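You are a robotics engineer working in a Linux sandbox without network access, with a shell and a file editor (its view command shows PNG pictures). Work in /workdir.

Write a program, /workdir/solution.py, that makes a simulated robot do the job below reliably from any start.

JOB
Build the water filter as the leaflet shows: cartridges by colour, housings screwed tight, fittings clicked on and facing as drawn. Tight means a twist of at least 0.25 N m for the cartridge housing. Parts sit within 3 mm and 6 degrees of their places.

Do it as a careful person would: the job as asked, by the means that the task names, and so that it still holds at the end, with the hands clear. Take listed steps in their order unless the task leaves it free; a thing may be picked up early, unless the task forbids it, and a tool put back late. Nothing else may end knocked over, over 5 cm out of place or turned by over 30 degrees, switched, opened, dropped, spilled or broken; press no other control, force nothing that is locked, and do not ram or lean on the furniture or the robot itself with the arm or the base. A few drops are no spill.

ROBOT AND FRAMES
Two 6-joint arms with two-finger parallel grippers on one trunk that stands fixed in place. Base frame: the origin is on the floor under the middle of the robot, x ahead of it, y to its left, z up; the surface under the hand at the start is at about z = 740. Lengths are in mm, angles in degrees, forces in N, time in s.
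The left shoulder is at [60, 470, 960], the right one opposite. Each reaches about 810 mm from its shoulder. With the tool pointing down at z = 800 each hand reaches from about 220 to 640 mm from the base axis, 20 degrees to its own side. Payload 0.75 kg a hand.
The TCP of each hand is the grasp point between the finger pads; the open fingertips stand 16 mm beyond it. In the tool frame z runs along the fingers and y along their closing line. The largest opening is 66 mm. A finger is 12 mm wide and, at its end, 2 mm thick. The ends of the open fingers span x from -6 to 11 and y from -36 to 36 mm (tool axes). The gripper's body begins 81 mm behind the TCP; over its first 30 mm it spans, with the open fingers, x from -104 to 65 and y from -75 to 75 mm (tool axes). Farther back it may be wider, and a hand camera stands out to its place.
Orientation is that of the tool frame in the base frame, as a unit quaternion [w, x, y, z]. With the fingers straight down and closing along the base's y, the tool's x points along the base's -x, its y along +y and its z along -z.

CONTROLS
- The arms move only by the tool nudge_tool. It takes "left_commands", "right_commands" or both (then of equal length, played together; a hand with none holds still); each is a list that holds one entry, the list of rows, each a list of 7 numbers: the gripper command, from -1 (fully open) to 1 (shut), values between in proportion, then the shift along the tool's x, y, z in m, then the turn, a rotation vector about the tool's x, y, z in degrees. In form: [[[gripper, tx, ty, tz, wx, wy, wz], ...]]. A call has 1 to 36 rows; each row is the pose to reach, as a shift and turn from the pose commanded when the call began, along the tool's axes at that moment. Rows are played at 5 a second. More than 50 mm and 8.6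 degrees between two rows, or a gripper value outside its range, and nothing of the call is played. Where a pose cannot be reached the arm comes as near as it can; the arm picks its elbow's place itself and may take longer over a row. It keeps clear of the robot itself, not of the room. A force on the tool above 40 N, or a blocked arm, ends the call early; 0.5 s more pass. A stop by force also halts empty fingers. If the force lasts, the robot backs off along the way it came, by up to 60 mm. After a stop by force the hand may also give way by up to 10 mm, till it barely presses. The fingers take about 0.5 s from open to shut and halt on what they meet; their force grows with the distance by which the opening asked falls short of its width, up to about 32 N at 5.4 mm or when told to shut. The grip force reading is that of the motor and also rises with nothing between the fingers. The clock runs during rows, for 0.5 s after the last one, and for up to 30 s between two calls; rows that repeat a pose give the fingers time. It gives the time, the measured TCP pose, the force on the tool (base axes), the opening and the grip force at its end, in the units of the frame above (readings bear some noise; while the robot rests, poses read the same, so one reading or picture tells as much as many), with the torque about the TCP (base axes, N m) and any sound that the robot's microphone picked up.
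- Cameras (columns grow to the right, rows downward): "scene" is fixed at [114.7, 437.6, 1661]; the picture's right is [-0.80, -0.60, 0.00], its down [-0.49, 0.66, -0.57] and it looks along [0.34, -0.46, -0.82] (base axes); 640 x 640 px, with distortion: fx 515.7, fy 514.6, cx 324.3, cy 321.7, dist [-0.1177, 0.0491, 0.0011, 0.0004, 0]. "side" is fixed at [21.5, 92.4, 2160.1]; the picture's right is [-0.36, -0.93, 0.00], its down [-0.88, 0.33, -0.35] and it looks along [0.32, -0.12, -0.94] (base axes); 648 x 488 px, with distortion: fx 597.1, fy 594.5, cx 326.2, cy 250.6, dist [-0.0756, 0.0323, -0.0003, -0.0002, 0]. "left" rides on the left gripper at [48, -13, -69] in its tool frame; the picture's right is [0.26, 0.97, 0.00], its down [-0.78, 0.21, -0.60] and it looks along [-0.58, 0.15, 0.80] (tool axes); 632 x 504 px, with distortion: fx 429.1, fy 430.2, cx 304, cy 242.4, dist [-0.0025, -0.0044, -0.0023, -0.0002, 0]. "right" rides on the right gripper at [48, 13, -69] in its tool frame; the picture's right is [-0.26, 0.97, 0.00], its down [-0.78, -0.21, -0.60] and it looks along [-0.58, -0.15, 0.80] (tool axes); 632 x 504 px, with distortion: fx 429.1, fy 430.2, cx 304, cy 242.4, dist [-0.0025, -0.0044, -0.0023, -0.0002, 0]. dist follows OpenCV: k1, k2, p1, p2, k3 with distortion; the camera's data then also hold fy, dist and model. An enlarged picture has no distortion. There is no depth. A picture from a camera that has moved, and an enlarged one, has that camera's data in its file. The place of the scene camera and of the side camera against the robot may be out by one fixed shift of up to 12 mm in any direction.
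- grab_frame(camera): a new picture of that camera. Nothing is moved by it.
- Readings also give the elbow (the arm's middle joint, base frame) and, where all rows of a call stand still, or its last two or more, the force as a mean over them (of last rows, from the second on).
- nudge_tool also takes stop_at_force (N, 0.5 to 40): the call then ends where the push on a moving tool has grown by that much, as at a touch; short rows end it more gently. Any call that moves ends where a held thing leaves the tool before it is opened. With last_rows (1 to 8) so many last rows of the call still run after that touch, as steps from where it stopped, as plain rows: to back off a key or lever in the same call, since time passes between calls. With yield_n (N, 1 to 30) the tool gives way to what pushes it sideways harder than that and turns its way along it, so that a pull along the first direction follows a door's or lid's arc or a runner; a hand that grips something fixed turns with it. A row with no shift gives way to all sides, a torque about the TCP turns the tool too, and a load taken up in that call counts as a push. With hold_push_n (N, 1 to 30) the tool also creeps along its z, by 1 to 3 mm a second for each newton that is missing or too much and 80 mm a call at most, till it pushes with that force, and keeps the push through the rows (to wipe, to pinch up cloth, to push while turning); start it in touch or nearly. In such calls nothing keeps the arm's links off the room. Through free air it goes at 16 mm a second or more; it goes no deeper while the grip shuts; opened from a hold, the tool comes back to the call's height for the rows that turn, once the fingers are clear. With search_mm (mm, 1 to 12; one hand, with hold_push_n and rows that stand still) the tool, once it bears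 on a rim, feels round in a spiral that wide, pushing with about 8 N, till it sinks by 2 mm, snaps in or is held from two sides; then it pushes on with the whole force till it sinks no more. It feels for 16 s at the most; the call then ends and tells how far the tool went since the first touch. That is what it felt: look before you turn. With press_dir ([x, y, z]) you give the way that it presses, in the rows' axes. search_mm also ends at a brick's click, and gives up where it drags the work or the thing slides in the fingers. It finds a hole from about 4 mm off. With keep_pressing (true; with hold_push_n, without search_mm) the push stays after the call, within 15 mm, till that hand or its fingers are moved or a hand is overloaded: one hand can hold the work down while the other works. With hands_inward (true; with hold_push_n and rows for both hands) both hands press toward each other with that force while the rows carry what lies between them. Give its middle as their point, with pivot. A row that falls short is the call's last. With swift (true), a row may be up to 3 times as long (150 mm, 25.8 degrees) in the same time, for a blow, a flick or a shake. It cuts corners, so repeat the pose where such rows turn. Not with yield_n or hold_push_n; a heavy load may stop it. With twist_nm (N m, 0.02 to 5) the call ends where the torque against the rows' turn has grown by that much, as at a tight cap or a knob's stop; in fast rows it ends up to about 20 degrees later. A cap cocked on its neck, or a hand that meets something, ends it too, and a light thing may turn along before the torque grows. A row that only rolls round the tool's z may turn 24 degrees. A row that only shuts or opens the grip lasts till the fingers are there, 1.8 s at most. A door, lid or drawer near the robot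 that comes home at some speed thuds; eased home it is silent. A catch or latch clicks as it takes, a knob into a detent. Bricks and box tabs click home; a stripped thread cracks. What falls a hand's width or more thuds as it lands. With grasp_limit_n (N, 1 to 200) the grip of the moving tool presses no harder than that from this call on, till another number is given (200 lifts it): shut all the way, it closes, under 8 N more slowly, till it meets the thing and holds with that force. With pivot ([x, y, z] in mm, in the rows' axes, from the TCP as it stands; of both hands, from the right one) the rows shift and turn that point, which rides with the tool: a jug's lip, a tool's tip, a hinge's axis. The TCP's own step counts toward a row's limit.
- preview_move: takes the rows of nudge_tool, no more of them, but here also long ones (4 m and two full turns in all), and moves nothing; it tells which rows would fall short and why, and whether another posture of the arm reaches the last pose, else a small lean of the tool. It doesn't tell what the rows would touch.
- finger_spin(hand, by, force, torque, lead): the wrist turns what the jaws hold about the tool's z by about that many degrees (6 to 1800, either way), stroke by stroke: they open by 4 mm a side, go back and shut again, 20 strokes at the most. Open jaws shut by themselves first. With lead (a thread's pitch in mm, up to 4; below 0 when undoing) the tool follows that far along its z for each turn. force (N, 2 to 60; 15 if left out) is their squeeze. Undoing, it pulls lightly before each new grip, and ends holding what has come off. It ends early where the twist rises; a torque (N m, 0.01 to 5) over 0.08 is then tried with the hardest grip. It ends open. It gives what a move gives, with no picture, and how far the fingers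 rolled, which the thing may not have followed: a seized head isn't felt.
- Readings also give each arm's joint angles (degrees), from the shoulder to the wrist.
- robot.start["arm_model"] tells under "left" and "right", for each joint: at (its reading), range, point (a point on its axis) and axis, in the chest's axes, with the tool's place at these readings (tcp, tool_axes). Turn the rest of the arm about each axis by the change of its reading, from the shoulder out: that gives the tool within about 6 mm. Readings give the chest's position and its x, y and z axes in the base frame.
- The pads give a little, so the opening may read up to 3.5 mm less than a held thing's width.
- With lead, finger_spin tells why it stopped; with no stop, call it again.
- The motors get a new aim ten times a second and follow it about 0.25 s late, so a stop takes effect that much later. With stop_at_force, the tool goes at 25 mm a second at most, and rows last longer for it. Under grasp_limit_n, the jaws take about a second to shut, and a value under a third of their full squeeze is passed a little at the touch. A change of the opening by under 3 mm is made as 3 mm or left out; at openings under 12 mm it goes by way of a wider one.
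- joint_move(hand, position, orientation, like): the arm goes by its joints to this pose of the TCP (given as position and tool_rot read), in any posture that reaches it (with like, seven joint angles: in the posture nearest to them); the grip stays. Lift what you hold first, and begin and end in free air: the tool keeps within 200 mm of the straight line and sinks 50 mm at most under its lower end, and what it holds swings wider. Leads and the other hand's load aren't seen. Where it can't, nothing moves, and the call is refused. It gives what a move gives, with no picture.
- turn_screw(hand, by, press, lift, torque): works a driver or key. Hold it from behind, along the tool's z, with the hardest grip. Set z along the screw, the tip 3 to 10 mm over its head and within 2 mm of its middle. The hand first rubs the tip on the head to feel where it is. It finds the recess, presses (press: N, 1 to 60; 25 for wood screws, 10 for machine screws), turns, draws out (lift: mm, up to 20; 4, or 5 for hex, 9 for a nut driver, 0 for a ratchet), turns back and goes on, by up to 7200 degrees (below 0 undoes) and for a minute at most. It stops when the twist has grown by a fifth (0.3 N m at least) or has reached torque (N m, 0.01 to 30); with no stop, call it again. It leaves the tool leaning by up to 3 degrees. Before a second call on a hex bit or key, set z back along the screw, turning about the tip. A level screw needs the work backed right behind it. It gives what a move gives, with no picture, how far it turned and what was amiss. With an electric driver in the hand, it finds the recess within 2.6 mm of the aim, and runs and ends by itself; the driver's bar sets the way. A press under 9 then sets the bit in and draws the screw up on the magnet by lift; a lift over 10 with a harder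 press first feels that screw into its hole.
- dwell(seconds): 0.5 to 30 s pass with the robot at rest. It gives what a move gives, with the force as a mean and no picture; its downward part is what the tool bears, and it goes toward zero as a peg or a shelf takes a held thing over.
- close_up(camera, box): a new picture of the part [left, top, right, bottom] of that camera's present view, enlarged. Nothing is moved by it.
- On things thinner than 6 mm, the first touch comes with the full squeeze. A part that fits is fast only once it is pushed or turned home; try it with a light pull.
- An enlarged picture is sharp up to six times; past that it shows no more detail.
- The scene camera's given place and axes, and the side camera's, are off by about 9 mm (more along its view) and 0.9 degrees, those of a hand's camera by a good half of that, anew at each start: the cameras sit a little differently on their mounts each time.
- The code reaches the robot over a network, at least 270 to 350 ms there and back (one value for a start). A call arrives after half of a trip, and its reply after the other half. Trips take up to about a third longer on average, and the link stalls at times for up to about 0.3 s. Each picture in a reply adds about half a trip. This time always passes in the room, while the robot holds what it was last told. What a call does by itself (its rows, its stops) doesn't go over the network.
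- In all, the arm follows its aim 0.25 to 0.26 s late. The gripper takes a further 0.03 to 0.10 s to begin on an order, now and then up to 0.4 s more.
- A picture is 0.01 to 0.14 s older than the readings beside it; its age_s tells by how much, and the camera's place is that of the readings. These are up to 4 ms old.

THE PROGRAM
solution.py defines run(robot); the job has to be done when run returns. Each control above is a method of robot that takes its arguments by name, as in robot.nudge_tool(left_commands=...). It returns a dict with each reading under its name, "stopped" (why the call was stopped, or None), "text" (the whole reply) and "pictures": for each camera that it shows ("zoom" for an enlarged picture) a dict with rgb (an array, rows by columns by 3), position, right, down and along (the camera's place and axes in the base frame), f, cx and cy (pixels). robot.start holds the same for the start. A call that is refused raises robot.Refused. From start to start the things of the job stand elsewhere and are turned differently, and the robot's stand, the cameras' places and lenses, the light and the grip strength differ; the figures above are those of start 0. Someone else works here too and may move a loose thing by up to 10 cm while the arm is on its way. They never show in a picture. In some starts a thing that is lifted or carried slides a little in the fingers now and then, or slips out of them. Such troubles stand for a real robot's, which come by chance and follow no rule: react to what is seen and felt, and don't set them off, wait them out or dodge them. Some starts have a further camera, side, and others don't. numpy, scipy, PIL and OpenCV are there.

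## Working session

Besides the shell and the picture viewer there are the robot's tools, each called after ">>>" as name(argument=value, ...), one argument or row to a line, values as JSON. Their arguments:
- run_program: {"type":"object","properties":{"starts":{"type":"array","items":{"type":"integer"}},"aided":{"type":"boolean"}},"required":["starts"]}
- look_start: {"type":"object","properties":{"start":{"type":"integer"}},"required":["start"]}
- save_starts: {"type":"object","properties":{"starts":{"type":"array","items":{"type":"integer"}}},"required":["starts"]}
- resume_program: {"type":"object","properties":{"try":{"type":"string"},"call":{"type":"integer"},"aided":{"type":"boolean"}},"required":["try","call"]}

Start 0 reads:
time: 0.0
left_position: [398.6, 125.5, 961.5]
left_tool_rot: [-0.004, 0.002, 1.0, 0.005]
left_contact_force: [0.2, -0.1, -0.4]
left_ft_torque: [0.03, -0.01, 0.03]
left_grip_width: 65.9
left_grip_force: 0.0
left_joint angles: [45.5, 26.8, 0.0, 70.8, 0.0, 83.2, 45.3]
left_elbow: [191.9, 336.0, 1201.0]
right_position: [369.0, -196.7, 989.3]
right_tool_rot: [-0.003, -0.001, 1.0, -0.004]
right_contact_force: [-0.2, 0.3, 0.4]
right_ft_torque: [0.02, -0.07, -0.02]
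right_grip_width: 65.9
right_grip_force: 0.0
right_joint angles: [41.5, 11.7, 0.0, 88.4, 0.0, 80.6, 41.3]
right_elbow: [148.9, -390.9, 1242.0]
chest position: [0.0, 0.2, 959.8]
chest axes: [[1.0, 0.0, 0.0], [0.0, 1.0, 0.0], [0.0, 0.0, 1.0]]
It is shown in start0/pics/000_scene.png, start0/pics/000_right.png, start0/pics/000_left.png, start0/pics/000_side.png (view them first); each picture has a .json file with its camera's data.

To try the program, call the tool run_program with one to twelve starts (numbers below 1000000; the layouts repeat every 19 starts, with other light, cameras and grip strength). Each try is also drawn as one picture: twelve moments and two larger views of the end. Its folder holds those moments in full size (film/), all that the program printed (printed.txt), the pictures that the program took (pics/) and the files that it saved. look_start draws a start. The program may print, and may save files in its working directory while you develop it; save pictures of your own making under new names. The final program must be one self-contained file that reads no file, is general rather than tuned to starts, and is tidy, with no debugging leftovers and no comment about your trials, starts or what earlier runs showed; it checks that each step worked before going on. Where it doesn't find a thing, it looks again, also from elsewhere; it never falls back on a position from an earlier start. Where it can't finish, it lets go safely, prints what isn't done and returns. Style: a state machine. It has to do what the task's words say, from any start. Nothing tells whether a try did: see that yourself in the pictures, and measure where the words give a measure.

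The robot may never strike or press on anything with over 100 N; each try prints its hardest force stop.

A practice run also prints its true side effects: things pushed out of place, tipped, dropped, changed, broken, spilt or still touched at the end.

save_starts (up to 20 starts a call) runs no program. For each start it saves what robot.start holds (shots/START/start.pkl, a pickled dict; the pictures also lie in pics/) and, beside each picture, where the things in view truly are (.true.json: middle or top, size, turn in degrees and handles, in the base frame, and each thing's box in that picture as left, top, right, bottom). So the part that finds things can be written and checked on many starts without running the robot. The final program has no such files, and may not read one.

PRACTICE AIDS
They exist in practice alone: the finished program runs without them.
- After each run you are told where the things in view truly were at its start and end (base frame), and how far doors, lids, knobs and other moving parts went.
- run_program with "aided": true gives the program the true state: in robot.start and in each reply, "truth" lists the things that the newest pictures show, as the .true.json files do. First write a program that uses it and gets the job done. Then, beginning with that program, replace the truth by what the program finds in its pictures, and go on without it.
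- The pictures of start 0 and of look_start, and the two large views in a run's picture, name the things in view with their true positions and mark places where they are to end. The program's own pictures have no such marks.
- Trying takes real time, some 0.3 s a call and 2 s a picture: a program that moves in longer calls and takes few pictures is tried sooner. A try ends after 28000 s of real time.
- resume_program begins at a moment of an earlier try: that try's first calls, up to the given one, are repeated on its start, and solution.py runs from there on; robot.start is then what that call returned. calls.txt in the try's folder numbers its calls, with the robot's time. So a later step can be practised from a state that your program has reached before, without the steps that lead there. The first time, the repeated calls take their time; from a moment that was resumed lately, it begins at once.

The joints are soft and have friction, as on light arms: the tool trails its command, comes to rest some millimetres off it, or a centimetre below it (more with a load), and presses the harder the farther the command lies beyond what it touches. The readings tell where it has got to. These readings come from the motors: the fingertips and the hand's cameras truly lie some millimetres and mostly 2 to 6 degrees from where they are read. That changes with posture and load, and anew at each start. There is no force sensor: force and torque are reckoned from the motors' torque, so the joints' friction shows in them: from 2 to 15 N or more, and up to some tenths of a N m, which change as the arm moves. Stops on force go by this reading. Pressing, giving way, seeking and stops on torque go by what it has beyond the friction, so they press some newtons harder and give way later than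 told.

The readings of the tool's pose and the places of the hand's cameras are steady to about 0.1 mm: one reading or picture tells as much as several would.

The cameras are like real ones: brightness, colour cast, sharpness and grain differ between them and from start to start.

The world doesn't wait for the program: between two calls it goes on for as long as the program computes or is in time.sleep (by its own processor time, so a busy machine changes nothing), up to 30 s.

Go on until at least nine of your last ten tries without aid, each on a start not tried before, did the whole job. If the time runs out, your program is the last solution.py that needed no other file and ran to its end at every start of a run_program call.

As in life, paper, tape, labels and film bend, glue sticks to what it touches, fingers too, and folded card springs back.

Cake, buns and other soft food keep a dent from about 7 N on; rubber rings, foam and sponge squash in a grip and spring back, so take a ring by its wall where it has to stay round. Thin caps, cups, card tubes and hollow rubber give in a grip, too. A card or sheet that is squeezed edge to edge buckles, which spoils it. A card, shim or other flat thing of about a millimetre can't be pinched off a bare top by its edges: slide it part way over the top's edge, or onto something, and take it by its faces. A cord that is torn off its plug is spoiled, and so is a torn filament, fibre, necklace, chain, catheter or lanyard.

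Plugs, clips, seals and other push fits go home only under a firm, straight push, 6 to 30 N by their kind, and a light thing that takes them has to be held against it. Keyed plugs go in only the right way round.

```bash
cd /workdir; ls -laR . | head -50; for f in start0/pics/*.json; do echo $f; cat $f; echo; done; nproc; free -g; python3 -V; pip list 2>/dev/null
```

```text
.:
total 16
drwxr-xr-x  4 agent agent 4096 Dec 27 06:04 .
drwxr-xr-x 22 root  root  4096 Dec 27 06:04 ..
drwxr-xr-x  2 agent agent 4096 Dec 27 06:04 pics
drwxr-xr-x  3 agent agent 4096 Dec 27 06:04 start0

./pics:
total 8
drwxr-xr-x 2 agent agent 4096 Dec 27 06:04 .
drwxr-xr-x 4 agent agent 4096 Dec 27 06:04 ..

./start0:
total 12
drwxr-xr-x 3 agent agent 4096 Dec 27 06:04 .
drwxr-xr-x 4 agent agent 4096 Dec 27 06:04 ..
drwxr-xr-x 2 agent agent 4096 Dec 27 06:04 pics

./start0/pics:
total 1876
drwxr-xr-x 2 agent agent   4096 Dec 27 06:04 .
drwxr-xr-x 3 agent agent   4096 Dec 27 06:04 ..
-rw-r--r-- 1 agent agent    276 Jan  1  1970 000_left.json
-rw-r--r-- 1 agent agent 396242 Jan  1  1970 000_left.png
-rw-r--r-- 1 agent agent    280 Jan  1  1970 000_right.json
-rw-r--r-- 1 agent agent 363088 Jan  1  1970 000_right.png
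-rw-r--r-- 1 agent agent    275 Jan  1  1970 000_scene.json
-rw-r--r-- 1 agent agent 619711 Jan  1  1970 000_scene.png
-rw-r--r-- 1 agent agent    273 Jan  1  1970 000_side.json
-rw-r--r-- 1 agent agent 509886 Jan  1  1970 000_side.png
start0/pics/000_left.json
{"position": [351.3, 112.4, 1031.5], "right": [-0.2514, 0.9678, 0.0114], "down": [0.7817, 0.1961, 0.592], "along": [0.5708, 0.1578, -0.8058], "f": 429.1, "cx": 304.0, "cy": 242.4, "fy": 430.2, "dist": [-0.0025, -0.0044, -0.0023, -0.0002, 0], "model": "radial", "age_s": 0.131}
start0/pics/000_right.json
{"position": [322.2, -184.0, 1059.0], "right": [0.2559, 0.9667, -0.0096], "down": [0.7799, -0.2006, 0.5929], "along": [0.5711, -0.1592, -0.8053], "f": 429.1, "cx": 304.0, "cy": 242.4, "fy": 430.2, "dist": [-0.0025, -0.0044, -0.0023, -0.0002, 0], "model": "radial", "age_s": 0.131}
start0/pics/000_scene.json
{"position": [114.7, 437.6, 1661.0], "right": [-0.8002, -0.5997, 0.0], "down": [-0.4922, 0.6568, -0.5713], "along": [0.3426, -0.4571, -0.8208], "f": 515.7, "cx": 324.3, "cy": 321.7, "fy": 514.6, "dist": [-0.1177, 0.0491, 0.0011, 0.0004, 0], "model": "radial", "age_s": 0.134}
start0/pics/000_side.json
{"position": [21.5, 92.4, 2160.1], "right": [-0.357, -0.9341, 0.0], "down": [-0.8759, 0.3348, -0.3474], "along": [0.3245, -0.124, -0.9377], "f": 597.1, "cx": 326.2, "cy": 250.6, "fy": 594.5, "dist": [-0.0756, 0.0323, -0.0003, -0.0002, 0], "model": "radial", "age_s": 0.107}
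2
               total        used        free      shared  buff/cache   available
Mem:               3           0           3           0           0           3
Swap:              0           0           0
Python 3.13.15
```

View /workdir/start0/pics/000_scene.png

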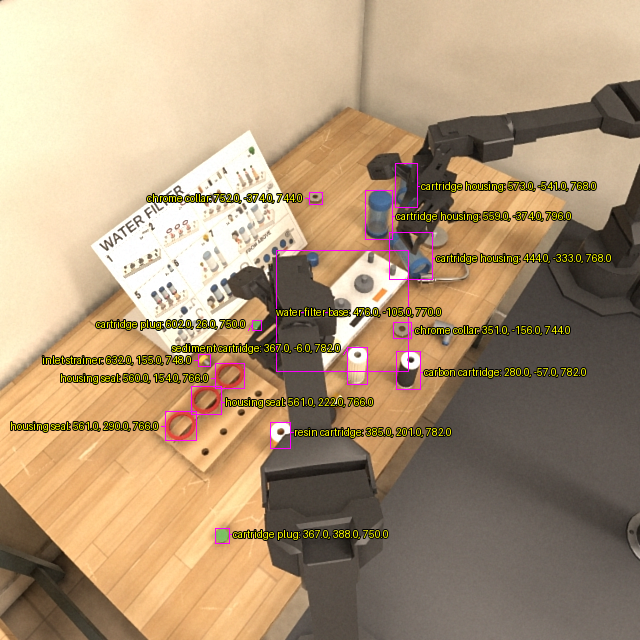

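View /workdir/start0/pics/000_right.png

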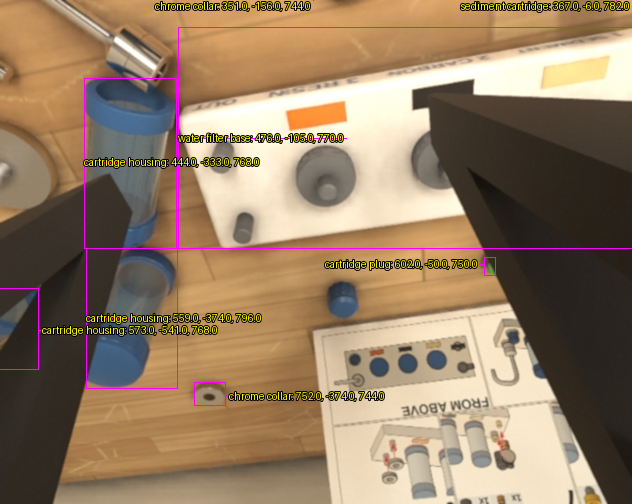

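View /workdir/start0/pics/000_left.png

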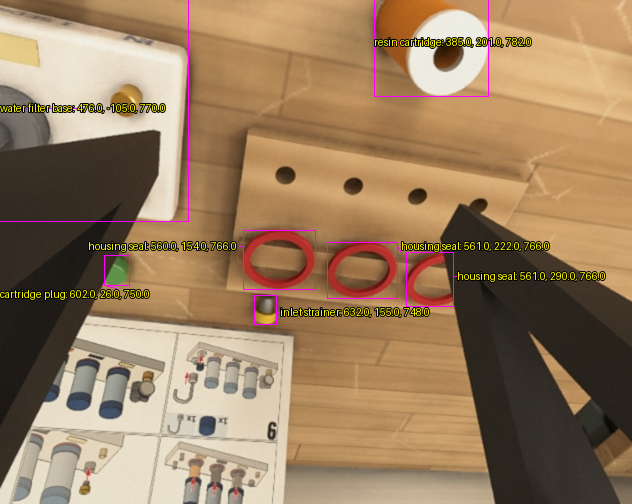

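View /workdir/start0/pics/000_side.png

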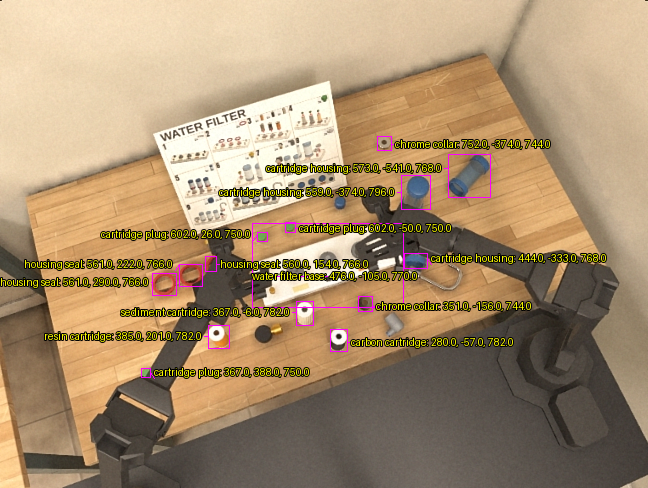

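>>> save_starts(
  starts=[0,1,2,3,4,5,6,7,8,9,10,11,12,13,14,15,16,17,18],
)

```text
shots/0: start.pkl, pics/000_scene.true.json, pics/000_right.true.json, pics/000_left.true.json, pics/000_side.true.json
shots/1: start.pkl, pics/000_scene.true.json, pics/000_right.true.json, pics/000_left.true.json, pics/000_side.true.json
shots/2: start.pkl, pics/000_scene.true.json, pics/000_right.true.json, pics/000_left.true.json, pics/000_side.true.json
shots/3: start.pkl, pics/000_scene.true.json, pics/000_right.true.json, pics/000_left.true.json, pics/000_side.true.json
shots/4: start.pkl, pics/000_scene.true.json, pics/000_right.true.json, pics/000_left.true.json, pics/000_side.true.json
shots/5: start.pkl, pics/000_scene.true.json, pics/000_right.true.json, pics/000_left.true.json, pics/000_side.true.json
shots/6: start.pkl, pics/000_scene.true.json, pics/000_right.true.json, pics/000_left.true.json, pics/000_side.true.json
shots/7: start.pkl, pics/000_scene.true.json, pics/000_right.true.json, pics/000_left.true.json, pics/000_side.true.json
shots/8: start.pkl, pics/000_scene.true.json, pics/000_right.true.json, pics/000_left.true.json, pics/000_side.true.json
shots/9: start.pkl, pics/000_scene.true.json, pics/000_right.true.json, pics/000_left.true.json, pics/000_side.true.json
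shots/10: start.pkl, pics/000_scene.true.json, pics/000_right.true.json, pics/000_left.true.json, pics/000_side.true.json
shots/11: start.pkl, pics/000_scene.true.json, pics/000_right.true.json, pics/000_left.true.json, pics/000_side.true.json
shots/12: start.pkl, pics/000_scene.true.json, pics/000_right.true.json, pics/000_left.true.json, pics/000_side.true.json
shots/13: start.pkl, pics/000_scene.true.json, pics/000_right.true.json, pics/000_left.true.json, pics/000_side.true.json
shots/14: start.pkl, pics/000_scene.true.json, pics/000_right.true.json, pics/000_left.true.json, pics/000_side.true.json
shots/15: start.pkl, pics/000_scene.true.json, pics/000_right.true.json, pics/000_left.true.json, pics/000_side.true.json
shots/16: start.pkl, pics/000_scene.true.json, pics/000_right.true.json, pics/000_left.true.json, pics/000_side.true.json
shots/17: start.pkl, pics/000_scene.true.json, pics/000_right.true.json, pics/000_left.true.json, pics/000_side.true.json
shots/18: start.pkl, pics/000_scene.true.json, pics/000_right.true.json, pics/000_left.true.json, pics/000_side.true.json
```

```bash
cd /workdir; python3 -c "
import numpy, scipy, PIL, cv2
print(numpy.__version__, scipy.__version__, PIL.__version__, cv2.__version__)"; ls /workdir; ls -R shots | head -40; python3 -c "import matplotlib" ; python3 -c "import sklearn"; python3 -c "import torch"; which gcc g++ cc
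```

```text
2.3.5 1.16.1 12.3.0 4.12.0
pics
shots
start0
shots:
0
1
10
11
12
13
14
15
16
17
18
2
3
4
5
6
7
8
9

shots/0:
pics
start.pkl

shots/0/pics:
000_left.json
000_left.png
000_left.true.json
000_right.json
000_right.png
000_right.true.json
000_scene.json
000_scene.png
000_scene.true.json
000_side.json
000_side.png
000_side.true.json

shots/1:Traceback (most recent call last):
  File "<string>", line 1, in <module>
    import matplotlib
ModuleNotFoundError: No module named 'matplotlib'
Traceback (most recent call last):
  File "<string>", line 1, in <module>
    import sklearn
ModuleNotFoundError: No module named 'sklearn'
Traceback (most recent call last):
  File "<string>", line 1, in <module>
    import torch
ModuleNotFoundError: No module named 'torch'
which: no gcc in (/usr/local/sbin:/usr/local/bin:/usr/sbin:/usr/bin:/sbin:/bin)
which: no g++ in (/usr/local/sbin:/usr/local/bin:/usr/sbin:/usr/bin:/sbin:/bin)
which: no cc in (/usr/local/sbin:/usr/local/bin:/usr/sbin:/usr/bin:/sbin:/bin)
```

```bash
cd /workdir; cat shots/0/pics/000_side.true.json; echo; python3 -c "
import pickle
s=pickle.load(open('shots/0/start.pkl','rb'))
for k,v in s.items():
    if k=='pictures':
        for c,p in v.items(): print(c,{a:(b if a!='rgb' else b.shape) for a,b in p.items()})
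    else: print(k,repr(v))
"
```

```text
{"time_s": 0.0, "things": [{"name": "water filter base", "centre": [476.0, -105.0, 770.0], "size": [360.0, 116.0, 61.0], "yaw": -91.0, "tilt": 0, "foot_top_z": [740.0, 801.0], "box": [252, 223, 403, 307]}, {"name": "housing seal", "centre": [561.0, 290.0, 766.0], "size": [56.0, 56.0, 5.0], "yaw": -90.0, "tilt": 0, "foot_top_z": [764.0, 769.0], "box": [152, 273, 176, 295]}, {"name": "sediment cartridge", "centre": [367.0, -6.0, 782.0], "size": [36.0, 36.0, 85.0], "yaw": -4.0, "tilt": 0, "foot_top_z": [740.0, 825.0], "box": [296, 301, 313, 325]}, {"name": "cartridge plug", "centre": [367.0, 388.0, 750.0], "size": [23.0, 23.0, 20.0], "yaw": 34.0, "tilt": 0, "foot_top_z": [740.0, 760.0], "box": [141, 368, 150, 377]}, {"name": "housing seal", "centre": [561.0, 222.0, 766.0], "size": [56.0, 56.0, 5.0], "yaw": -90.0, "tilt": 0, "foot_top_z": [764.0, 769.0], "box": [179, 264, 202, 286]}, {"name": "carbon cartridge", "centre": [280.0, -57.0, 782.0], "size": [36.0, 36.0, 85.0], "yaw": 133.0, "tilt": 0, "foot_top_z": [740.0, 825.0], "box": [330, 329, 347, 351]}, {"name": "cartridge plug", "centre": [602.0, -50.0, 750.0], "size": [23.0, 23.0, 20.0], "yaw": 104.0, "tilt": 0, "foot_top_z": [740.0, 760.0], "box": [285, 222, 295, 232]}, {"name": "housing seal", "centre": [560.0, 154.0, 766.0], "size": [56.0, 56.0, 5.0], "yaw": -90.0, "tilt": 0, "foot_top_z": [764.0, 769.0], "box": [205, 256, 216, 271]}, {"name": "resin cartridge", "centre": [385.0, 201.0, 782.0], "size": [36.0, 36.0, 85.0], "yaw": 116.0, "tilt": 0, "foot_top_z": [740.0, 825.0], "box": [208, 325, 229, 348]}, {"name": "cartridge plug", "centre": [602.0, 26.0, 750.0], "size": [23.0, 23.0, 20.0], "yaw": 173.0, "tilt": 0, "foot_top_z": [740.0, 760.0], "box": [257, 232, 267, 241]}, {"name":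 "inlet strainer", "centre": [632.0, 155.0, 748.0], "size": [20.0, 20.0, 22.0], "yaw": 127.0, "tilt": 72, "foot_top_z": [733.0, 764.0]}, {"name": "chrome collar", "centre": [351.0, -156.0, 744.0], "size": [36.0, 36.0, 9.0], "yaw": 79.0, "tilt": 0, "foot_top_z": [740.0, 749.0], "box": [358, 296, 372, 311]}, {"name": "chrome collar", "centre": [752.0, -374.0, 744.0], "size": [36.0, 36.0, 9.0], "yaw": -45.0, "tilt": 0, "foot_top_z": [740.0, 749.0], "box": [377, 136, 391, 150]}, {"name": "cartridge housing", "centre": [559.0, -374.0, 796.0], "size": [56.0, 56.0, 113.0], "yaw": -98.0, "tilt": 0, "foot_top_z": [740.0, 853.0], "box": [401, 175, 430, 209]}, {"name": "cartridge housing", "centre": [573.0, -541.0, 768.0], "size": [56.0, 56.0, 113.0], "yaw": -63.0, "tilt": 90, "foot_top_z": [740.0, 796.0], "box": [448, 154, 490, 197]}, {"name": "cartridge housing", "centre": [444.0, -333.0, 768.0], "size": [56.0, 56.0, 113.0], "yaw": 60.0, "tilt": 90, "foot_top_z": [740.0, 796.0], "box": [404, 253, 427, 268]}]}
stopped None
text 'time: 0.0\nleft_position: [398.6, 125.5, 961.5]\nleft_tool_rot: [-0.004, 0.002, 1.0, 0.005]\nleft_contact_force: [0.2, -0.1, -0.4]\nleft_ft_torque: [0.03, -0.01, 0.03]\nleft_grip_width: 65.9\nleft_grip_force: 0.0\nleft_joint angles: [45.5, 26.8, 0.0, 70.8, 0.0, 83.2, 45.3]\nleft_elbow: [191.9, 336.0, 1201.0]\nright_position: [369.0, -196.7, 989.3]\nright_tool_rot: [-0.003, -0.001, 1.0, -0.004]\nright_contact_force: [-0.2, 0.3, 0.4]\nright_ft_torque: [0.02, -0.07, -0.02]\nright_grip_width: 65.9\nright_grip_force: 0.0\nright_joint angles: [41.5, 11.7, 0.0, 88.4, 0.0, 80.6, 41.3]\nright_elbow: [148.9, -390.9, 1242.0]\nchest position: [0.0, 0.2, 959.8]\nchest axes: [[1.0, 0.0, 0.0], [0.0, 1.0, 0.0], [0.0, 0.0, 1.0]]'
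time 0.0
left_position [398.6, 125.5, 961.5]
left_tool_rot [-0.004, 0.002, 1.0, 0.005]
left_contact_force [0.2, -0.1, -0.4]
left_ft_torque [0.03, -0.01, 0.03]
left_grip_width 65.9
left_grip_force 0.0
left_joint angles [45.5, 26.8, 0.0, 70.8, 0.0, 83.2, 45.3]
left_elbow [191.9, 336.0, 1201.0]
right_position [369.0, -196.7, 989.3]
right_tool_rot [-0.003, -0.001, 1.0, -0.004]
right_contact_force [-0.2, 0.3, 0.4]
right_ft_torque [0.02, -0.07, -0.02]
right_grip_width 65.9
right_grip_force 0.0
right_joint angles [41.5, 11.7, 0.0, 88.4, 0.0, 80.6, 41.3]
right_elbow [148.9, -390.9, 1242.0]
chest position [0.0, 0.2, 959.8]
chest axes [[1.0, 0.0, 0.0], [0.0, 1.0, 0.0], [0.0, 0.0, 1.0]]
scene {'position': array([ 114.7,  437.6, 1661. ]), 'right': array([-0.8002, -0.5997,  0.    ]), 'down': array([-0.4922,  0.6568, -0.5713]), 'along': array([ 0.3426, -0.4571, -0.8208]), 'f': 515.7, 'cx': 324.3, 'cy': 321.7, 'fy': 514.6, 'dist': array([-0.1177,  0.0491,  0.0011,  0.0004,  0.    ]), 'model': 'radial', 'age_s': 0.134, 'rgb': (640, 640, 3)}
right {'position': array([ 322.2, -184. , 1059. ]), 'right': array([ 0.2559,  0.9667, -0.0096]), 'down': array([ 0.7799, -0.2006,  0.5929]), 'along': array([ 0.5711, -0.1592, -0.8053]), 'f': 429.1, 'cx': 304.0, 'cy': 242.4, 'fy': 430.2, 'dist': array([-0.0025, -0.0044, -0.0023, -0.0002,  0.    ]), 'model': 'radial', 'age_s': 0.131, 'rgb': (504, 632, 3)}
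left {'position': array([ 351.3,  112.4, 1031.5]), 'right': array([-0.2514,  0.9678,  0.0114]), 'down': array([0.7817, 0.1961, 0.592 ]), 'along': array([ 0.5708,  0.1578, -0.8058]), 'f': 429.1, 'cx': 304.0, 'cy': 242.4, 'fy': 430.2, 'dist': array([-0.0025, -0.0044, -0.0023, -0.0002,  0.    ]), 'model': 'radial', 'age_s': 0.131, 'rgb': (504, 632, 3)}
side {'position': array([  21.5,   92.4, 2160.1]), 'right': array([-0.357 , -0.9341,  0.    ]), 'down': array([-0.8759,  0.3348, -0.3474]), 'along': array([ 0.3245, -0.124 , -0.9377]), 'f': 597.1, 'cx': 326.2, 'cy': 250.6, 'fy': 594.5, 'dist': array([-0.0756,  0.0323, -0.0003, -0.0002,  0.    ]), 'model': 'radial', 'age_s': 0.107, 'rgb': (488, 648, 3)}
arm_model {'left': {'at': [45.5, 26.8, 0.0, 70.79, 0.02, 83.2, 45.3], 'range': [[-175.0, 175.0], [-104.0, 70.0], [0.0, 0.0], [2.0, 178.0], [-175.0, 175.0], [-105.0, 126.0], [-175.0, 175.0]], 'point': [[60.0, 470.0, -48.0], [60.0, 470.0, 0.0], [60.0, 470.0, 0.0], [192.1, 335.6, 240.9], [331.0, 194.2, 214.5], [400.5, 123.5, 201.3], [399.4, 124.5, 96.5]], 'axis': [[0.0, 0.0, -1.0], [0.7133, 0.7009, 0.0], [0.0, 0.0, 0.0], [0.7133, 0.7009, 0.0], [-0.6947, 0.707, 0.1322], [0.7133, 0.7009, -0.0003], [0.0099, -0.0097, 0.9999]], 'slides': [False, False, False, False, False, False, False], 'tcp': [398.6, 125.4, 1.5], 'tool_axes': [[-1.0, 0.0026, 0.0091], [0.0027, 1.0, 0.0096], [-0.0091, 0.0097, -0.9999]]}, 'right': {'at': [41.49, 11.74, 0.0, 88.37, -0.02, 80.56, 41.34], 'range': [[-175.0, 175.0], [-104.0, 70.0], [0.0, 0.0], [2.0, 178.0], [-175.0, 175.0], [-105.0, 126.0], [-175.0, 175.0]], 'point': [[60.0, -470.0, -48.1], [60.0, -470.0, 0.0], [60.0, -470.0, 0.0], [149.4, -390.9, 281.6], [296.9, -260.5, 246.5], [370.6, -195.3, 228.9], [369.7, -196.1, 124.2]], 'axis': [[0.0, 0.0, 1.0], [-0.6625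, 0.749, 0.0], [0.0, 0.0, 0.0], [-0.6625, 0.749, 0.0], [0.7374, 0.6522, -0.1757], [-0.6626, 0.749, -0.0004], [-0.0086, -0.0081, -0.9999]], 'slides': [False, False, False, False, False, False, False], 'tcp': [369.0, -196.9, 29.2], 'tool_axes': [[-1.0, -0.0018, 0.0078], [-0.0019, 1.0, -0.0081], [-0.0078, -0.0081, -0.9999]]}}
```

```bash
cd /workdir; mkdir -p v; python3 -c "
from PIL import Image
for n in range(0,19,4):
    W=Image.new('RGB',(1296*1,976))
    for i in range(4):
        if n+i<19:
            W.paste(Image.open(f'shots/{n+i}/pics/000_side.png'),((i%2)*648,(i//2)*488))
    W.save(f'v/side{n}.png')
"
```

```text
(no output)
```

View /workdir/v/side0.png

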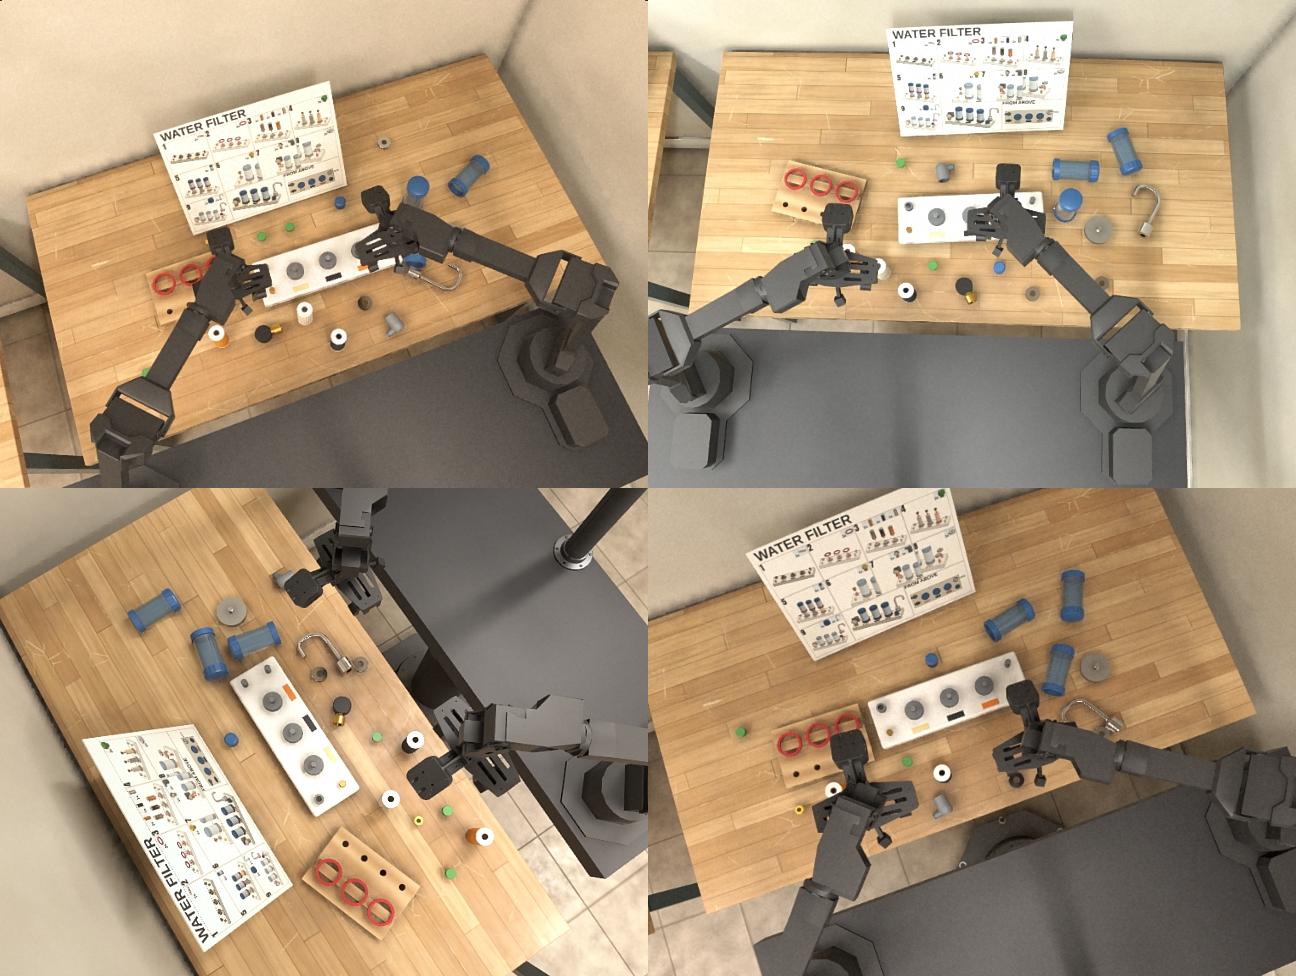

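```bash
cd /workdir; cat > solution.py <<'EOF'
from PIL import Image
def run(robot):
    def z(cam, box, name):
        r = robot.close_up(camera=cam, box=box)
        p = r['pictures']['zoom']
        print(name, p['rgb'].shape, {k: v for k, v in p.items() if k != 'rgb'})
        print(r['text'])
        Image.fromarray(p['rgb']).save(name + '.png')
    z('side', [232, 15, 432, 145], 'all')
    k = 0
    for y in (25, 62, 95):
        for x in (240, 285, 330, 375):
            z('side', [x-5, y-5, x+55, y+45], 'p%d' % k); k += 1
EOF
python3 - <<'EOF'
import json,glob
from collections import Counter
for s in range(19):
    d={}
    for f in glob.glob(f'shots/{s}/pics/*.true.json'):
        for t in json.load(open(f))['things']:
            d[(t['name'],tuple(t['centre']))]=t
    print('START',s)
    for k in sorted(d): 
        t=d[k]; print('  ',t['name'],t['centre'],t['size'],t['yaw'],t['tilt'],{a:b for a,b in t.items() if a not in('name','centre','size','yaw','tilt','box','foot_top_z')} or '')
    if s==3: break
EOF
```

```text
START 0
   carbon cartridge [280.0, -57.0, 782.0] [36.0, 36.0, 85.0] 133.0 0 
   cartridge housing [444.0, -333.0, 768.0] [56.0, 56.0, 113.0] 60.0 90 
   cartridge housing [559.0, -374.0, 796.0] [56.0, 56.0, 113.0] -98.0 0 
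   cartridge housing [573.0, -541.0, 768.0] [56.0, 56.0, 113.0] -63.0 90 
   cartridge plug [367.0, 388.0, 750.0] [23.0, 23.0, 20.0] 34.0 0 
   cartridge plug [602.0, -50.0, 750.0] [23.0, 23.0, 20.0] 104.0 0 
   cartridge plug [602.0, 26.0, 750.0] [23.0, 23.0, 20.0] 173.0 0 
   chrome collar [351.0, -156.0, 744.0] [36.0, 36.0, 9.0] 79.0 0 
   chrome collar [752.0, -374.0, 744.0] [36.0, 36.0, 9.0] -45.0 0 
   housing seal [560.0, 154.0, 766.0] [56.0, 56.0, 5.0] -90.0 0 
   housing seal [561.0, 222.0, 766.0] [56.0, 56.0, 5.0] -90.0 0 
   housing seal [561.0, 290.0, 766.0] [56.0, 56.0, 5.0] -90.0 0 
   inlet strainer [632.0, 155.0, 748.0] [20.0, 20.0, 22.0] 127.0 72 
   resin cartridge [385.0, 201.0, 782.0] [36.0, 36.0, 85.0] 116.0 0 
   sediment cartridge [367.0, -6.0, 782.0] [36.0, 36.0, 85.0] -4.0 0 
   water filter base [476.0, -105.0, 770.0] [360.0, 116.0, 61.0] -91.0 0 
START 1
   carbon cartridge [278.0, 32.0, 782.0] [36.0, 36.0, 85.0] -9.0 0 
   cartridge housing [502.0, -347.0, 796.0] [56.0, 56.0, 113.0] -96.0 0 
   cartridge housing [603.0, -371.0, 768.0] [56.0, 56.0, 113.0] -92.0 90 
   cartridge housing [655.0, -497.0, 768.0] [56.0, 56.0, 113.0] -160.0 90 
   cartridge plug [351.0, -23.0, 750.0] [23.0, 23.0, 20.0] -143.0 0 
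   cartridge plug [395.0, 271.0, 750.0] [23.0, 23.0, 20.0] 67.0 0 
   cartridge plug [616.0, 71.0, 750.0] [23.0, 23.0, 20.0] 173.0 0 
   chrome collar [290.0, -268.0, 744.0] [36.0, 36.0, 9.0] -60.0 0 
   chrome collar [320.0, -436.0, 744.0] [36.0, 36.0, 9.0] 66.0 0 
   housing seal [531.0, 201.0, 766.0] [56.0, 56.0, 5.0] -103.0 0 
   housing seal [547.0, 267.0, 766.0] [56.0, 56.0, 5.0] -103.0 0 
   housing seal [562.0, 333.0, 766.0] [56.0, 56.0, 5.0] -103.0 0 
   inlet strainer [307.0, 203.0, 751.0] [20.0, 20.0, 22.0] -156.0 0 
   resin cartridge [367.0, 174.0, 782.0] [36.0, 36.0, 85.0] -112.0 0 
   sediment cartridge [334.0, 100.0, 782.0] [36.0, 36.0, 85.0] 41.0 0 
   water filter base [475.0, -112.0, 770.0] [360.0, 116.0, 61.0] -86.0 0 
START 2
   carbon cartridge [336.0, 159.0, 782.0] [36.0, 36.0, 85.0] 112.0 0 
   cartridge housing [501.0, -232.0, 768.0] [56.0, 56.0, 113.0] -11.0 90 
   cartridge housing [603.0, -257.0, 768.0] [56.0, 56.0, 113.0] 78.0 90 
   cartridge housing [653.0, -423.0, 768.0] [56.0, 56.0, 113.0] -179.0 90 
   cartridge plug [350.0, 323.0, 750.0] [23.0, 23.0, 20.0] 119.0 0 
   cartridge plug [387.0, 104.0, 750.0] [23.0, 23.0, 20.0] 102.0 0 
   cartridge plug [420.0, 436.0, 750.0] [23.0, 23.0, 20.0] 4.0 0 
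   chrome collar [323.0, -59.0, 744.0] [36.0, 36.0, 9.0] -80.0 0 
   chrome collar [415.0, -89.0, 744.0] [36.0, 36.0, 9.0] 157.0 0 
   housing seal [589.0, 420.0, 766.0] [56.0, 56.0, 5.0] -70.0 0 
   housing seal [612.0, 356.0, 766.0] [56.0, 56.0, 5.0] -70.0 0 
   housing seal [635.0, 292.0, 766.0] [56.0, 56.0, 5.0] -70.0 0 
   inlet strainer [415.0, 306.0, 751.0] [20.0, 20.0, 22.0] -17.0 0 
   resin cartridge [330.0, 401.0, 782.0] [36.0, 36.0, 85.0] 150.0 0 
   sediment cartridge [448.0, 234.0, 782.0] [36.0, 36.0, 85.0] 110.0 0 
   water filter base [540.0, 0.0, 770.0] [360.0, 116.0, 61.0] -90.0 0 
START 3
   carbon cartridge [380.0, 121.0, 782.0] [36.0, 36.0, 85.0] -83.0 0 
   cartridge housing [520.0, -209.0, 768.0] [56.0, 56.0, 113.0] -35.0 90 
   cartridge housing [671.0, -147.0, 768.0] [56.0, 56.0, 113.0] -76.0 90 
   cartridge housing [675.0, -308.0, 768.0] [56.0, 56.0, 113.0] 157.0 90 
   cartridge plug [323.0, 395.0, 750.0] [23.0, 23.0, 20.0] 0.0 0 
   cartridge plug [437.0, 188.0, 750.0] [23.0, 23.0, 20.0] 31.0 0 
   cartridge plug [633.0, 529.0, 750.0] [23.0, 23.0, 20.0] 112.0 0 
   chrome collar [315.0, -30.0, 744.0] [36.0, 36.0, 9.0] 29.0 0 
   chrome collar [346.0, -254.0, 744.0] [36.0, 36.0, 9.0] 80.0 0 
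   housing seal [560.0, 290.0, 766.0] [56.0, 56.0, 5.0] -92.0 0 
   housing seal [562.0, 358.0, 766.0] [56.0, 56.0, 5.0] -92.0 0 
   housing seal [564.0, 426.0, 766.0] [56.0, 56.0, 5.0] -92.0 0 
   inlet strainer [417.0, 451.0, 751.0] [20.0, 20.0, 22.0] -6.0 0 
   resin cartridge [423.0, 350.0, 782.0] [36.0, 36.0, 85.0] -30.0 0 
   sediment cartridge [386.0, 279.0, 782.0] [36.0, 36.0, 85.0] -96.0 0 
   water filter base [540.0, 50.0, 770.0] [360.0, 116.0, 61.0] -90.0 0 
```

>>> run_program(
  starts=[1],
  aided=true,
)

```text
start 1: the program ran to its end; ended at 8 s after 13 calls; force stops 0; side effects: none; picture: runs/002_start1/film.png
truly, at the start (base frame, mm): water filter base middle [475.0, -112.0, 770.0], turned -86.0 degrees; housing seal middle [562.0, 333.0, 766.0], turned -103.0 degrees; sediment cartridge middle [334.0, 100.0, 782.0], turned 41.0 degrees; cartridge plug middle [616.0, 71.0, 750.0], turned 173.0 degrees; housing seal middle [547.0, 267.0, 766.0], turned -103.0 degrees; carbon cartridge middle [278.0, 32.0, 782.0], turned -9.0 degrees; cartridge plug middle [395.0, 271.0, 750.0], turned 67.0 degrees; housing seal middle [531.0, 201.0, 766.0], turned -103.0 degrees; resin cartridge middle [367.0, 174.0, 782.0], turned -112.0 degrees; cartridge plug middle [351.0, -23.0, 750.0], turned -143.0 degrees; inlet strainer middle [307.0, 203.0, 751.0], turned -156.0 degrees; chrome collar middle [320.0, -436.0, 744.0], turned 66.0 degrees; chrome collar middle [290.0, -268.0, 744.0], turned -60.0 degrees; cartridge housing middle [603.0, -371.0, 768.0], turned -92.0 degrees; cartridge housing middle [655.0, -497.0, 768.0], turned -160.0 degrees; cartridge housing middle [502.0, -347.0, 796.0], turned -96.0 degrees
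truly, at the end (base frame, mm): water filter base middle [475.0, -112.0, 770.0], turned -86.0 degrees; housing seal middle [562.0, 333.0, 766.0], turned -103.0 degrees; sediment cartridge middle [334.0, 100.0, 782.0], turned 41.0 degrees; cartridge plug middle [616.0, 71.0, 750.0], turned 173.0 degrees; housing seal middle [547.0, 267.0, 766.0], turned -103.0 degrees; carbon cartridge middle [278.0, 32.0, 782.0], turned -9.0 degrees; cartridge plug middle [395.0, 271.0, 750.0], turned 67.0 degrees; housing seal middle [531.0, 201.0, 766.0], turned -103.0 degrees; resin cartridge middle [367.0, 174.0, 782.0], turned -112.0 degrees; cartridge plug middle [351.0, -23.0, 750.0], turned -143.0 degrees; inlet strainer middle [307.0, 203.0, 751.0], turned -156.0 degrees; chrome collar middle [320.0, -436.0, 744.0], turned 66.0 degrees; chrome collar middle [290.0, -268.0, 744.0], turned -60.0 degrees; cartridge housing middle [603.0, -371.0, 768.0], turned -92.0 degrees; cartridge housing middle [655.0, -497.0, 768.0], turned -160.0 degrees; cartridge housing middle [502.0, -347.0, 796.0], turned -96.0 degrees
), 'f': 5784.0, 'cx': -379.0, 'cy': 2208.2, 'age_s': 0.082}
9.42 times; it has an f, cx and cy of its own
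p4 (488, 648, 3) {'position': array([  78.4, -138.8, 2222.6]), 'right': array([ 0.029 , -0.9996,  0.    ]), 'down': array([-0.9766, -0.0283, -0.2132]), 'along': array([ 0.2131,  0.0062, -0.977 ]), 'f': 5841.7, 'cx': 910.5, 'cy': 1865.9, 'age_s': 0.079}
9.52 times; it has an f, cx and cy of its own
p5 (488, 648, 3) {'position': array([  78.4, -138.8, 2222.6]), 'right': array([ 0.029 , -0.9996,  0.    ]), 'down': array([-0.9766, -0.0283, -0.2132]), 'along': array([ 0.2131,  0.0062, -0.977 ]), 'f': 5851.5, 'cx': 479.6, 'cy': 1867.4, 'age_s': 0.077}
9.53 times; it has an f, cx and cy of its own
p6 (488, 648, 3) {'position': array([  78.4, -138.8, 2222.6]), 'right': array([ 0.029 , -0.9996,  0.    ]), 'down': array([-0.9766, -0.0283, -0.2132]), 'along': array([ 0.2131,  0.0062, -0.977 ]), 'f': 5851.5, 'cx': 47.2, 'cy': 1867.4, 'age_s': 0.064}
9.53 times; it has an f, cx and cy of its own
p7 (488, 648, 3) {'position': array([  78.4, -138.8, 2222.6]), 'right': array([ 0.029 , -0.9996,  0.    ]), 'down': array([-0.9766, -0.0283, -0.2132]), 'along': array([ 0.2131,  0.0062, -0.977 ]), 'f': 5822.4, 'cx': -381.6, 'cy': 1861.4, 'age_s': 0.061}
9.48 times; it has an f, cx and cy of its own
p8 (488, 648, 3) {'position': array([  78.4, -138.8, 2222.6]), 'right': array([ 0.029 , -0.9996,  0.    ]), 'down': array([-0.9766, -0.0283, -0.2132]), 'along': array([ 0.2131,  0.0062, -0.977 ]), 'f': 5871.1, 'cx': 912.2, 'cy': 1552.4, 'age_s': 0.049}
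9.56 times; it has an f, cx and cy of its own
p9 (488, 648, 3) {'position': array([  78.4, -138.8, 2222.6]), 'right': array([ 0.029 , -0.9996,  0.    ]), 'down': array([-0.9766, -0.0283, -0.2132]), 'along': array([ 0.2131,  0.0062, -0.977 ]), 'f': 5890.8, 'cx': 480.1, 'cy': 1556.0, 'age_s': 0.066}
9.60 times; it has an f, cx and cy of its own
p10 (488, 648, 3) {'position': array([  78.4, -138.8, 2222.6]), 'right': array([ 0.029 , -0.9996,  0.    ]), 'down': array([-0.9766, -0.0283, -0.2132]), 'along': array([ 0.2131,  0.0062, -0.977 ]), 'f': 5890.8, 'cx': 45.8, 'cy': 1556.0, 'age_s': 0.054}
9.60 times; it has an f, cx and cy of its own
p11 (488, 648, 3) {'position': array([  78.4, -138.8, 2222.6]), 'right': array([ 0.029 , -0.9996,  0.    ]), 'down': array([-0.9766, -0.0283, -0.2132]), 'along': array([ 0.2131,  0.0062, -0.977 ]), 'f': 5861.3, 'cx': -384.7, 'cy': 1550.6, 'age_s': 0.098}
9.55 times; it has an f, cx and cy of its own
```

View /workdir/v/side4.png

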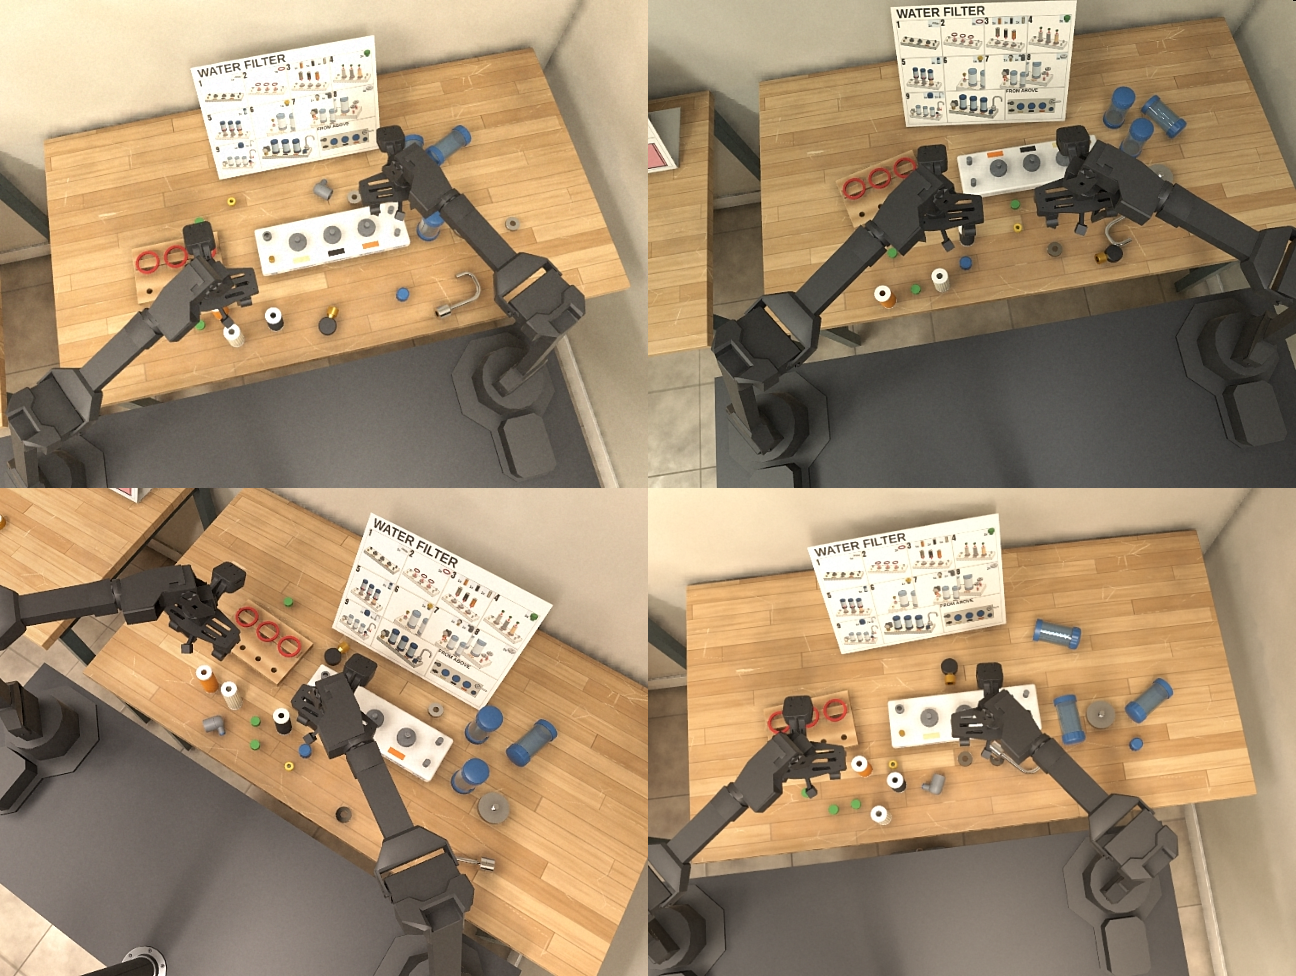

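```bash
cd /workdir; ls runs/002_start1 runs/002_start1/*/; cat runs/002_start1/calls.txt | head -5
```

```text
runs/002_start1:
all.png
calls.txt
film
film.png
p0.png
p1.png
p10.png
p11.png
p2.png
p3.png
p4.png
p5.png
p6.png
p7.png
p8.png
p9.png
pics
printed.txt
solution.py

runs/002_start1/film/:
00_0s.png
01_0s.png
02_0s.png
03_5s.png
04_5s.png
05_5s.png
06_5s.png
07_5s.png
08_5s.png
09_8s.png
10_8s.png
11_8s.png

runs/002_start1/pics/:
000_left.json
000_left.png
000_right.json
000_right.png
000_scene.json
000_scene.png
000_side.json
000_side.png
001_zoom.json
001_zoom.png
002_zoom.json
002_zoom.png
003_zoom.json
003_zoom.png
004_zoom.json
004_zoom.png
005_zoom.json
005_zoom.png
006_zoom.json
006_zoom.png
007_zoom.json
007_zoom.png
008_zoom.json
008_zoom.png
009_zoom.json
009_zoom.png
011_zoom.json
011_zoom.png
012_zoom.json
012_zoom.png
013_zoom.json
013_zoom.png
014_zoom.json
014_zoom.png
1 0.2 s close_up
2 0.8 s close_up
3 1.4 s close_up
4 2.0 s close_up
5 2.6 s close_up
```

View /workdir/runs/002_start1/all.png

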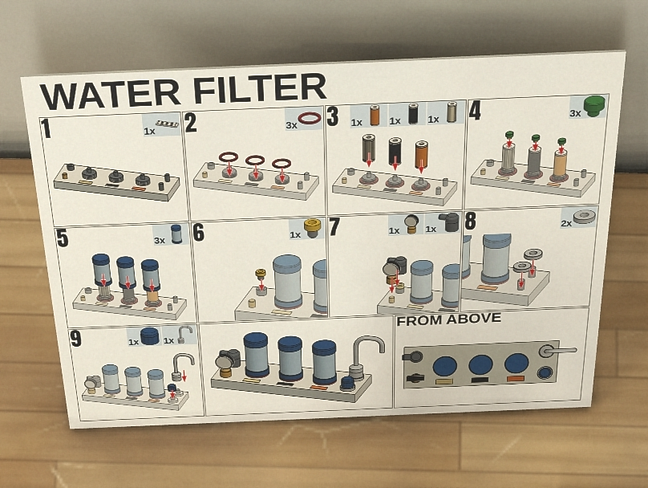

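```bash
cd /workdir; python3 -c "
from PIL import Image
W=Image.new('RGB',(648*3,488*2))
for i,k in enumerate([5,6,7,9,10,11]):
    W.paste(Image.open(f'runs/002_start1/p{k}.png'),((i%3)*648,(i//3)*488))
W.save('v/a.png')
"
```

```text
(no output)
```

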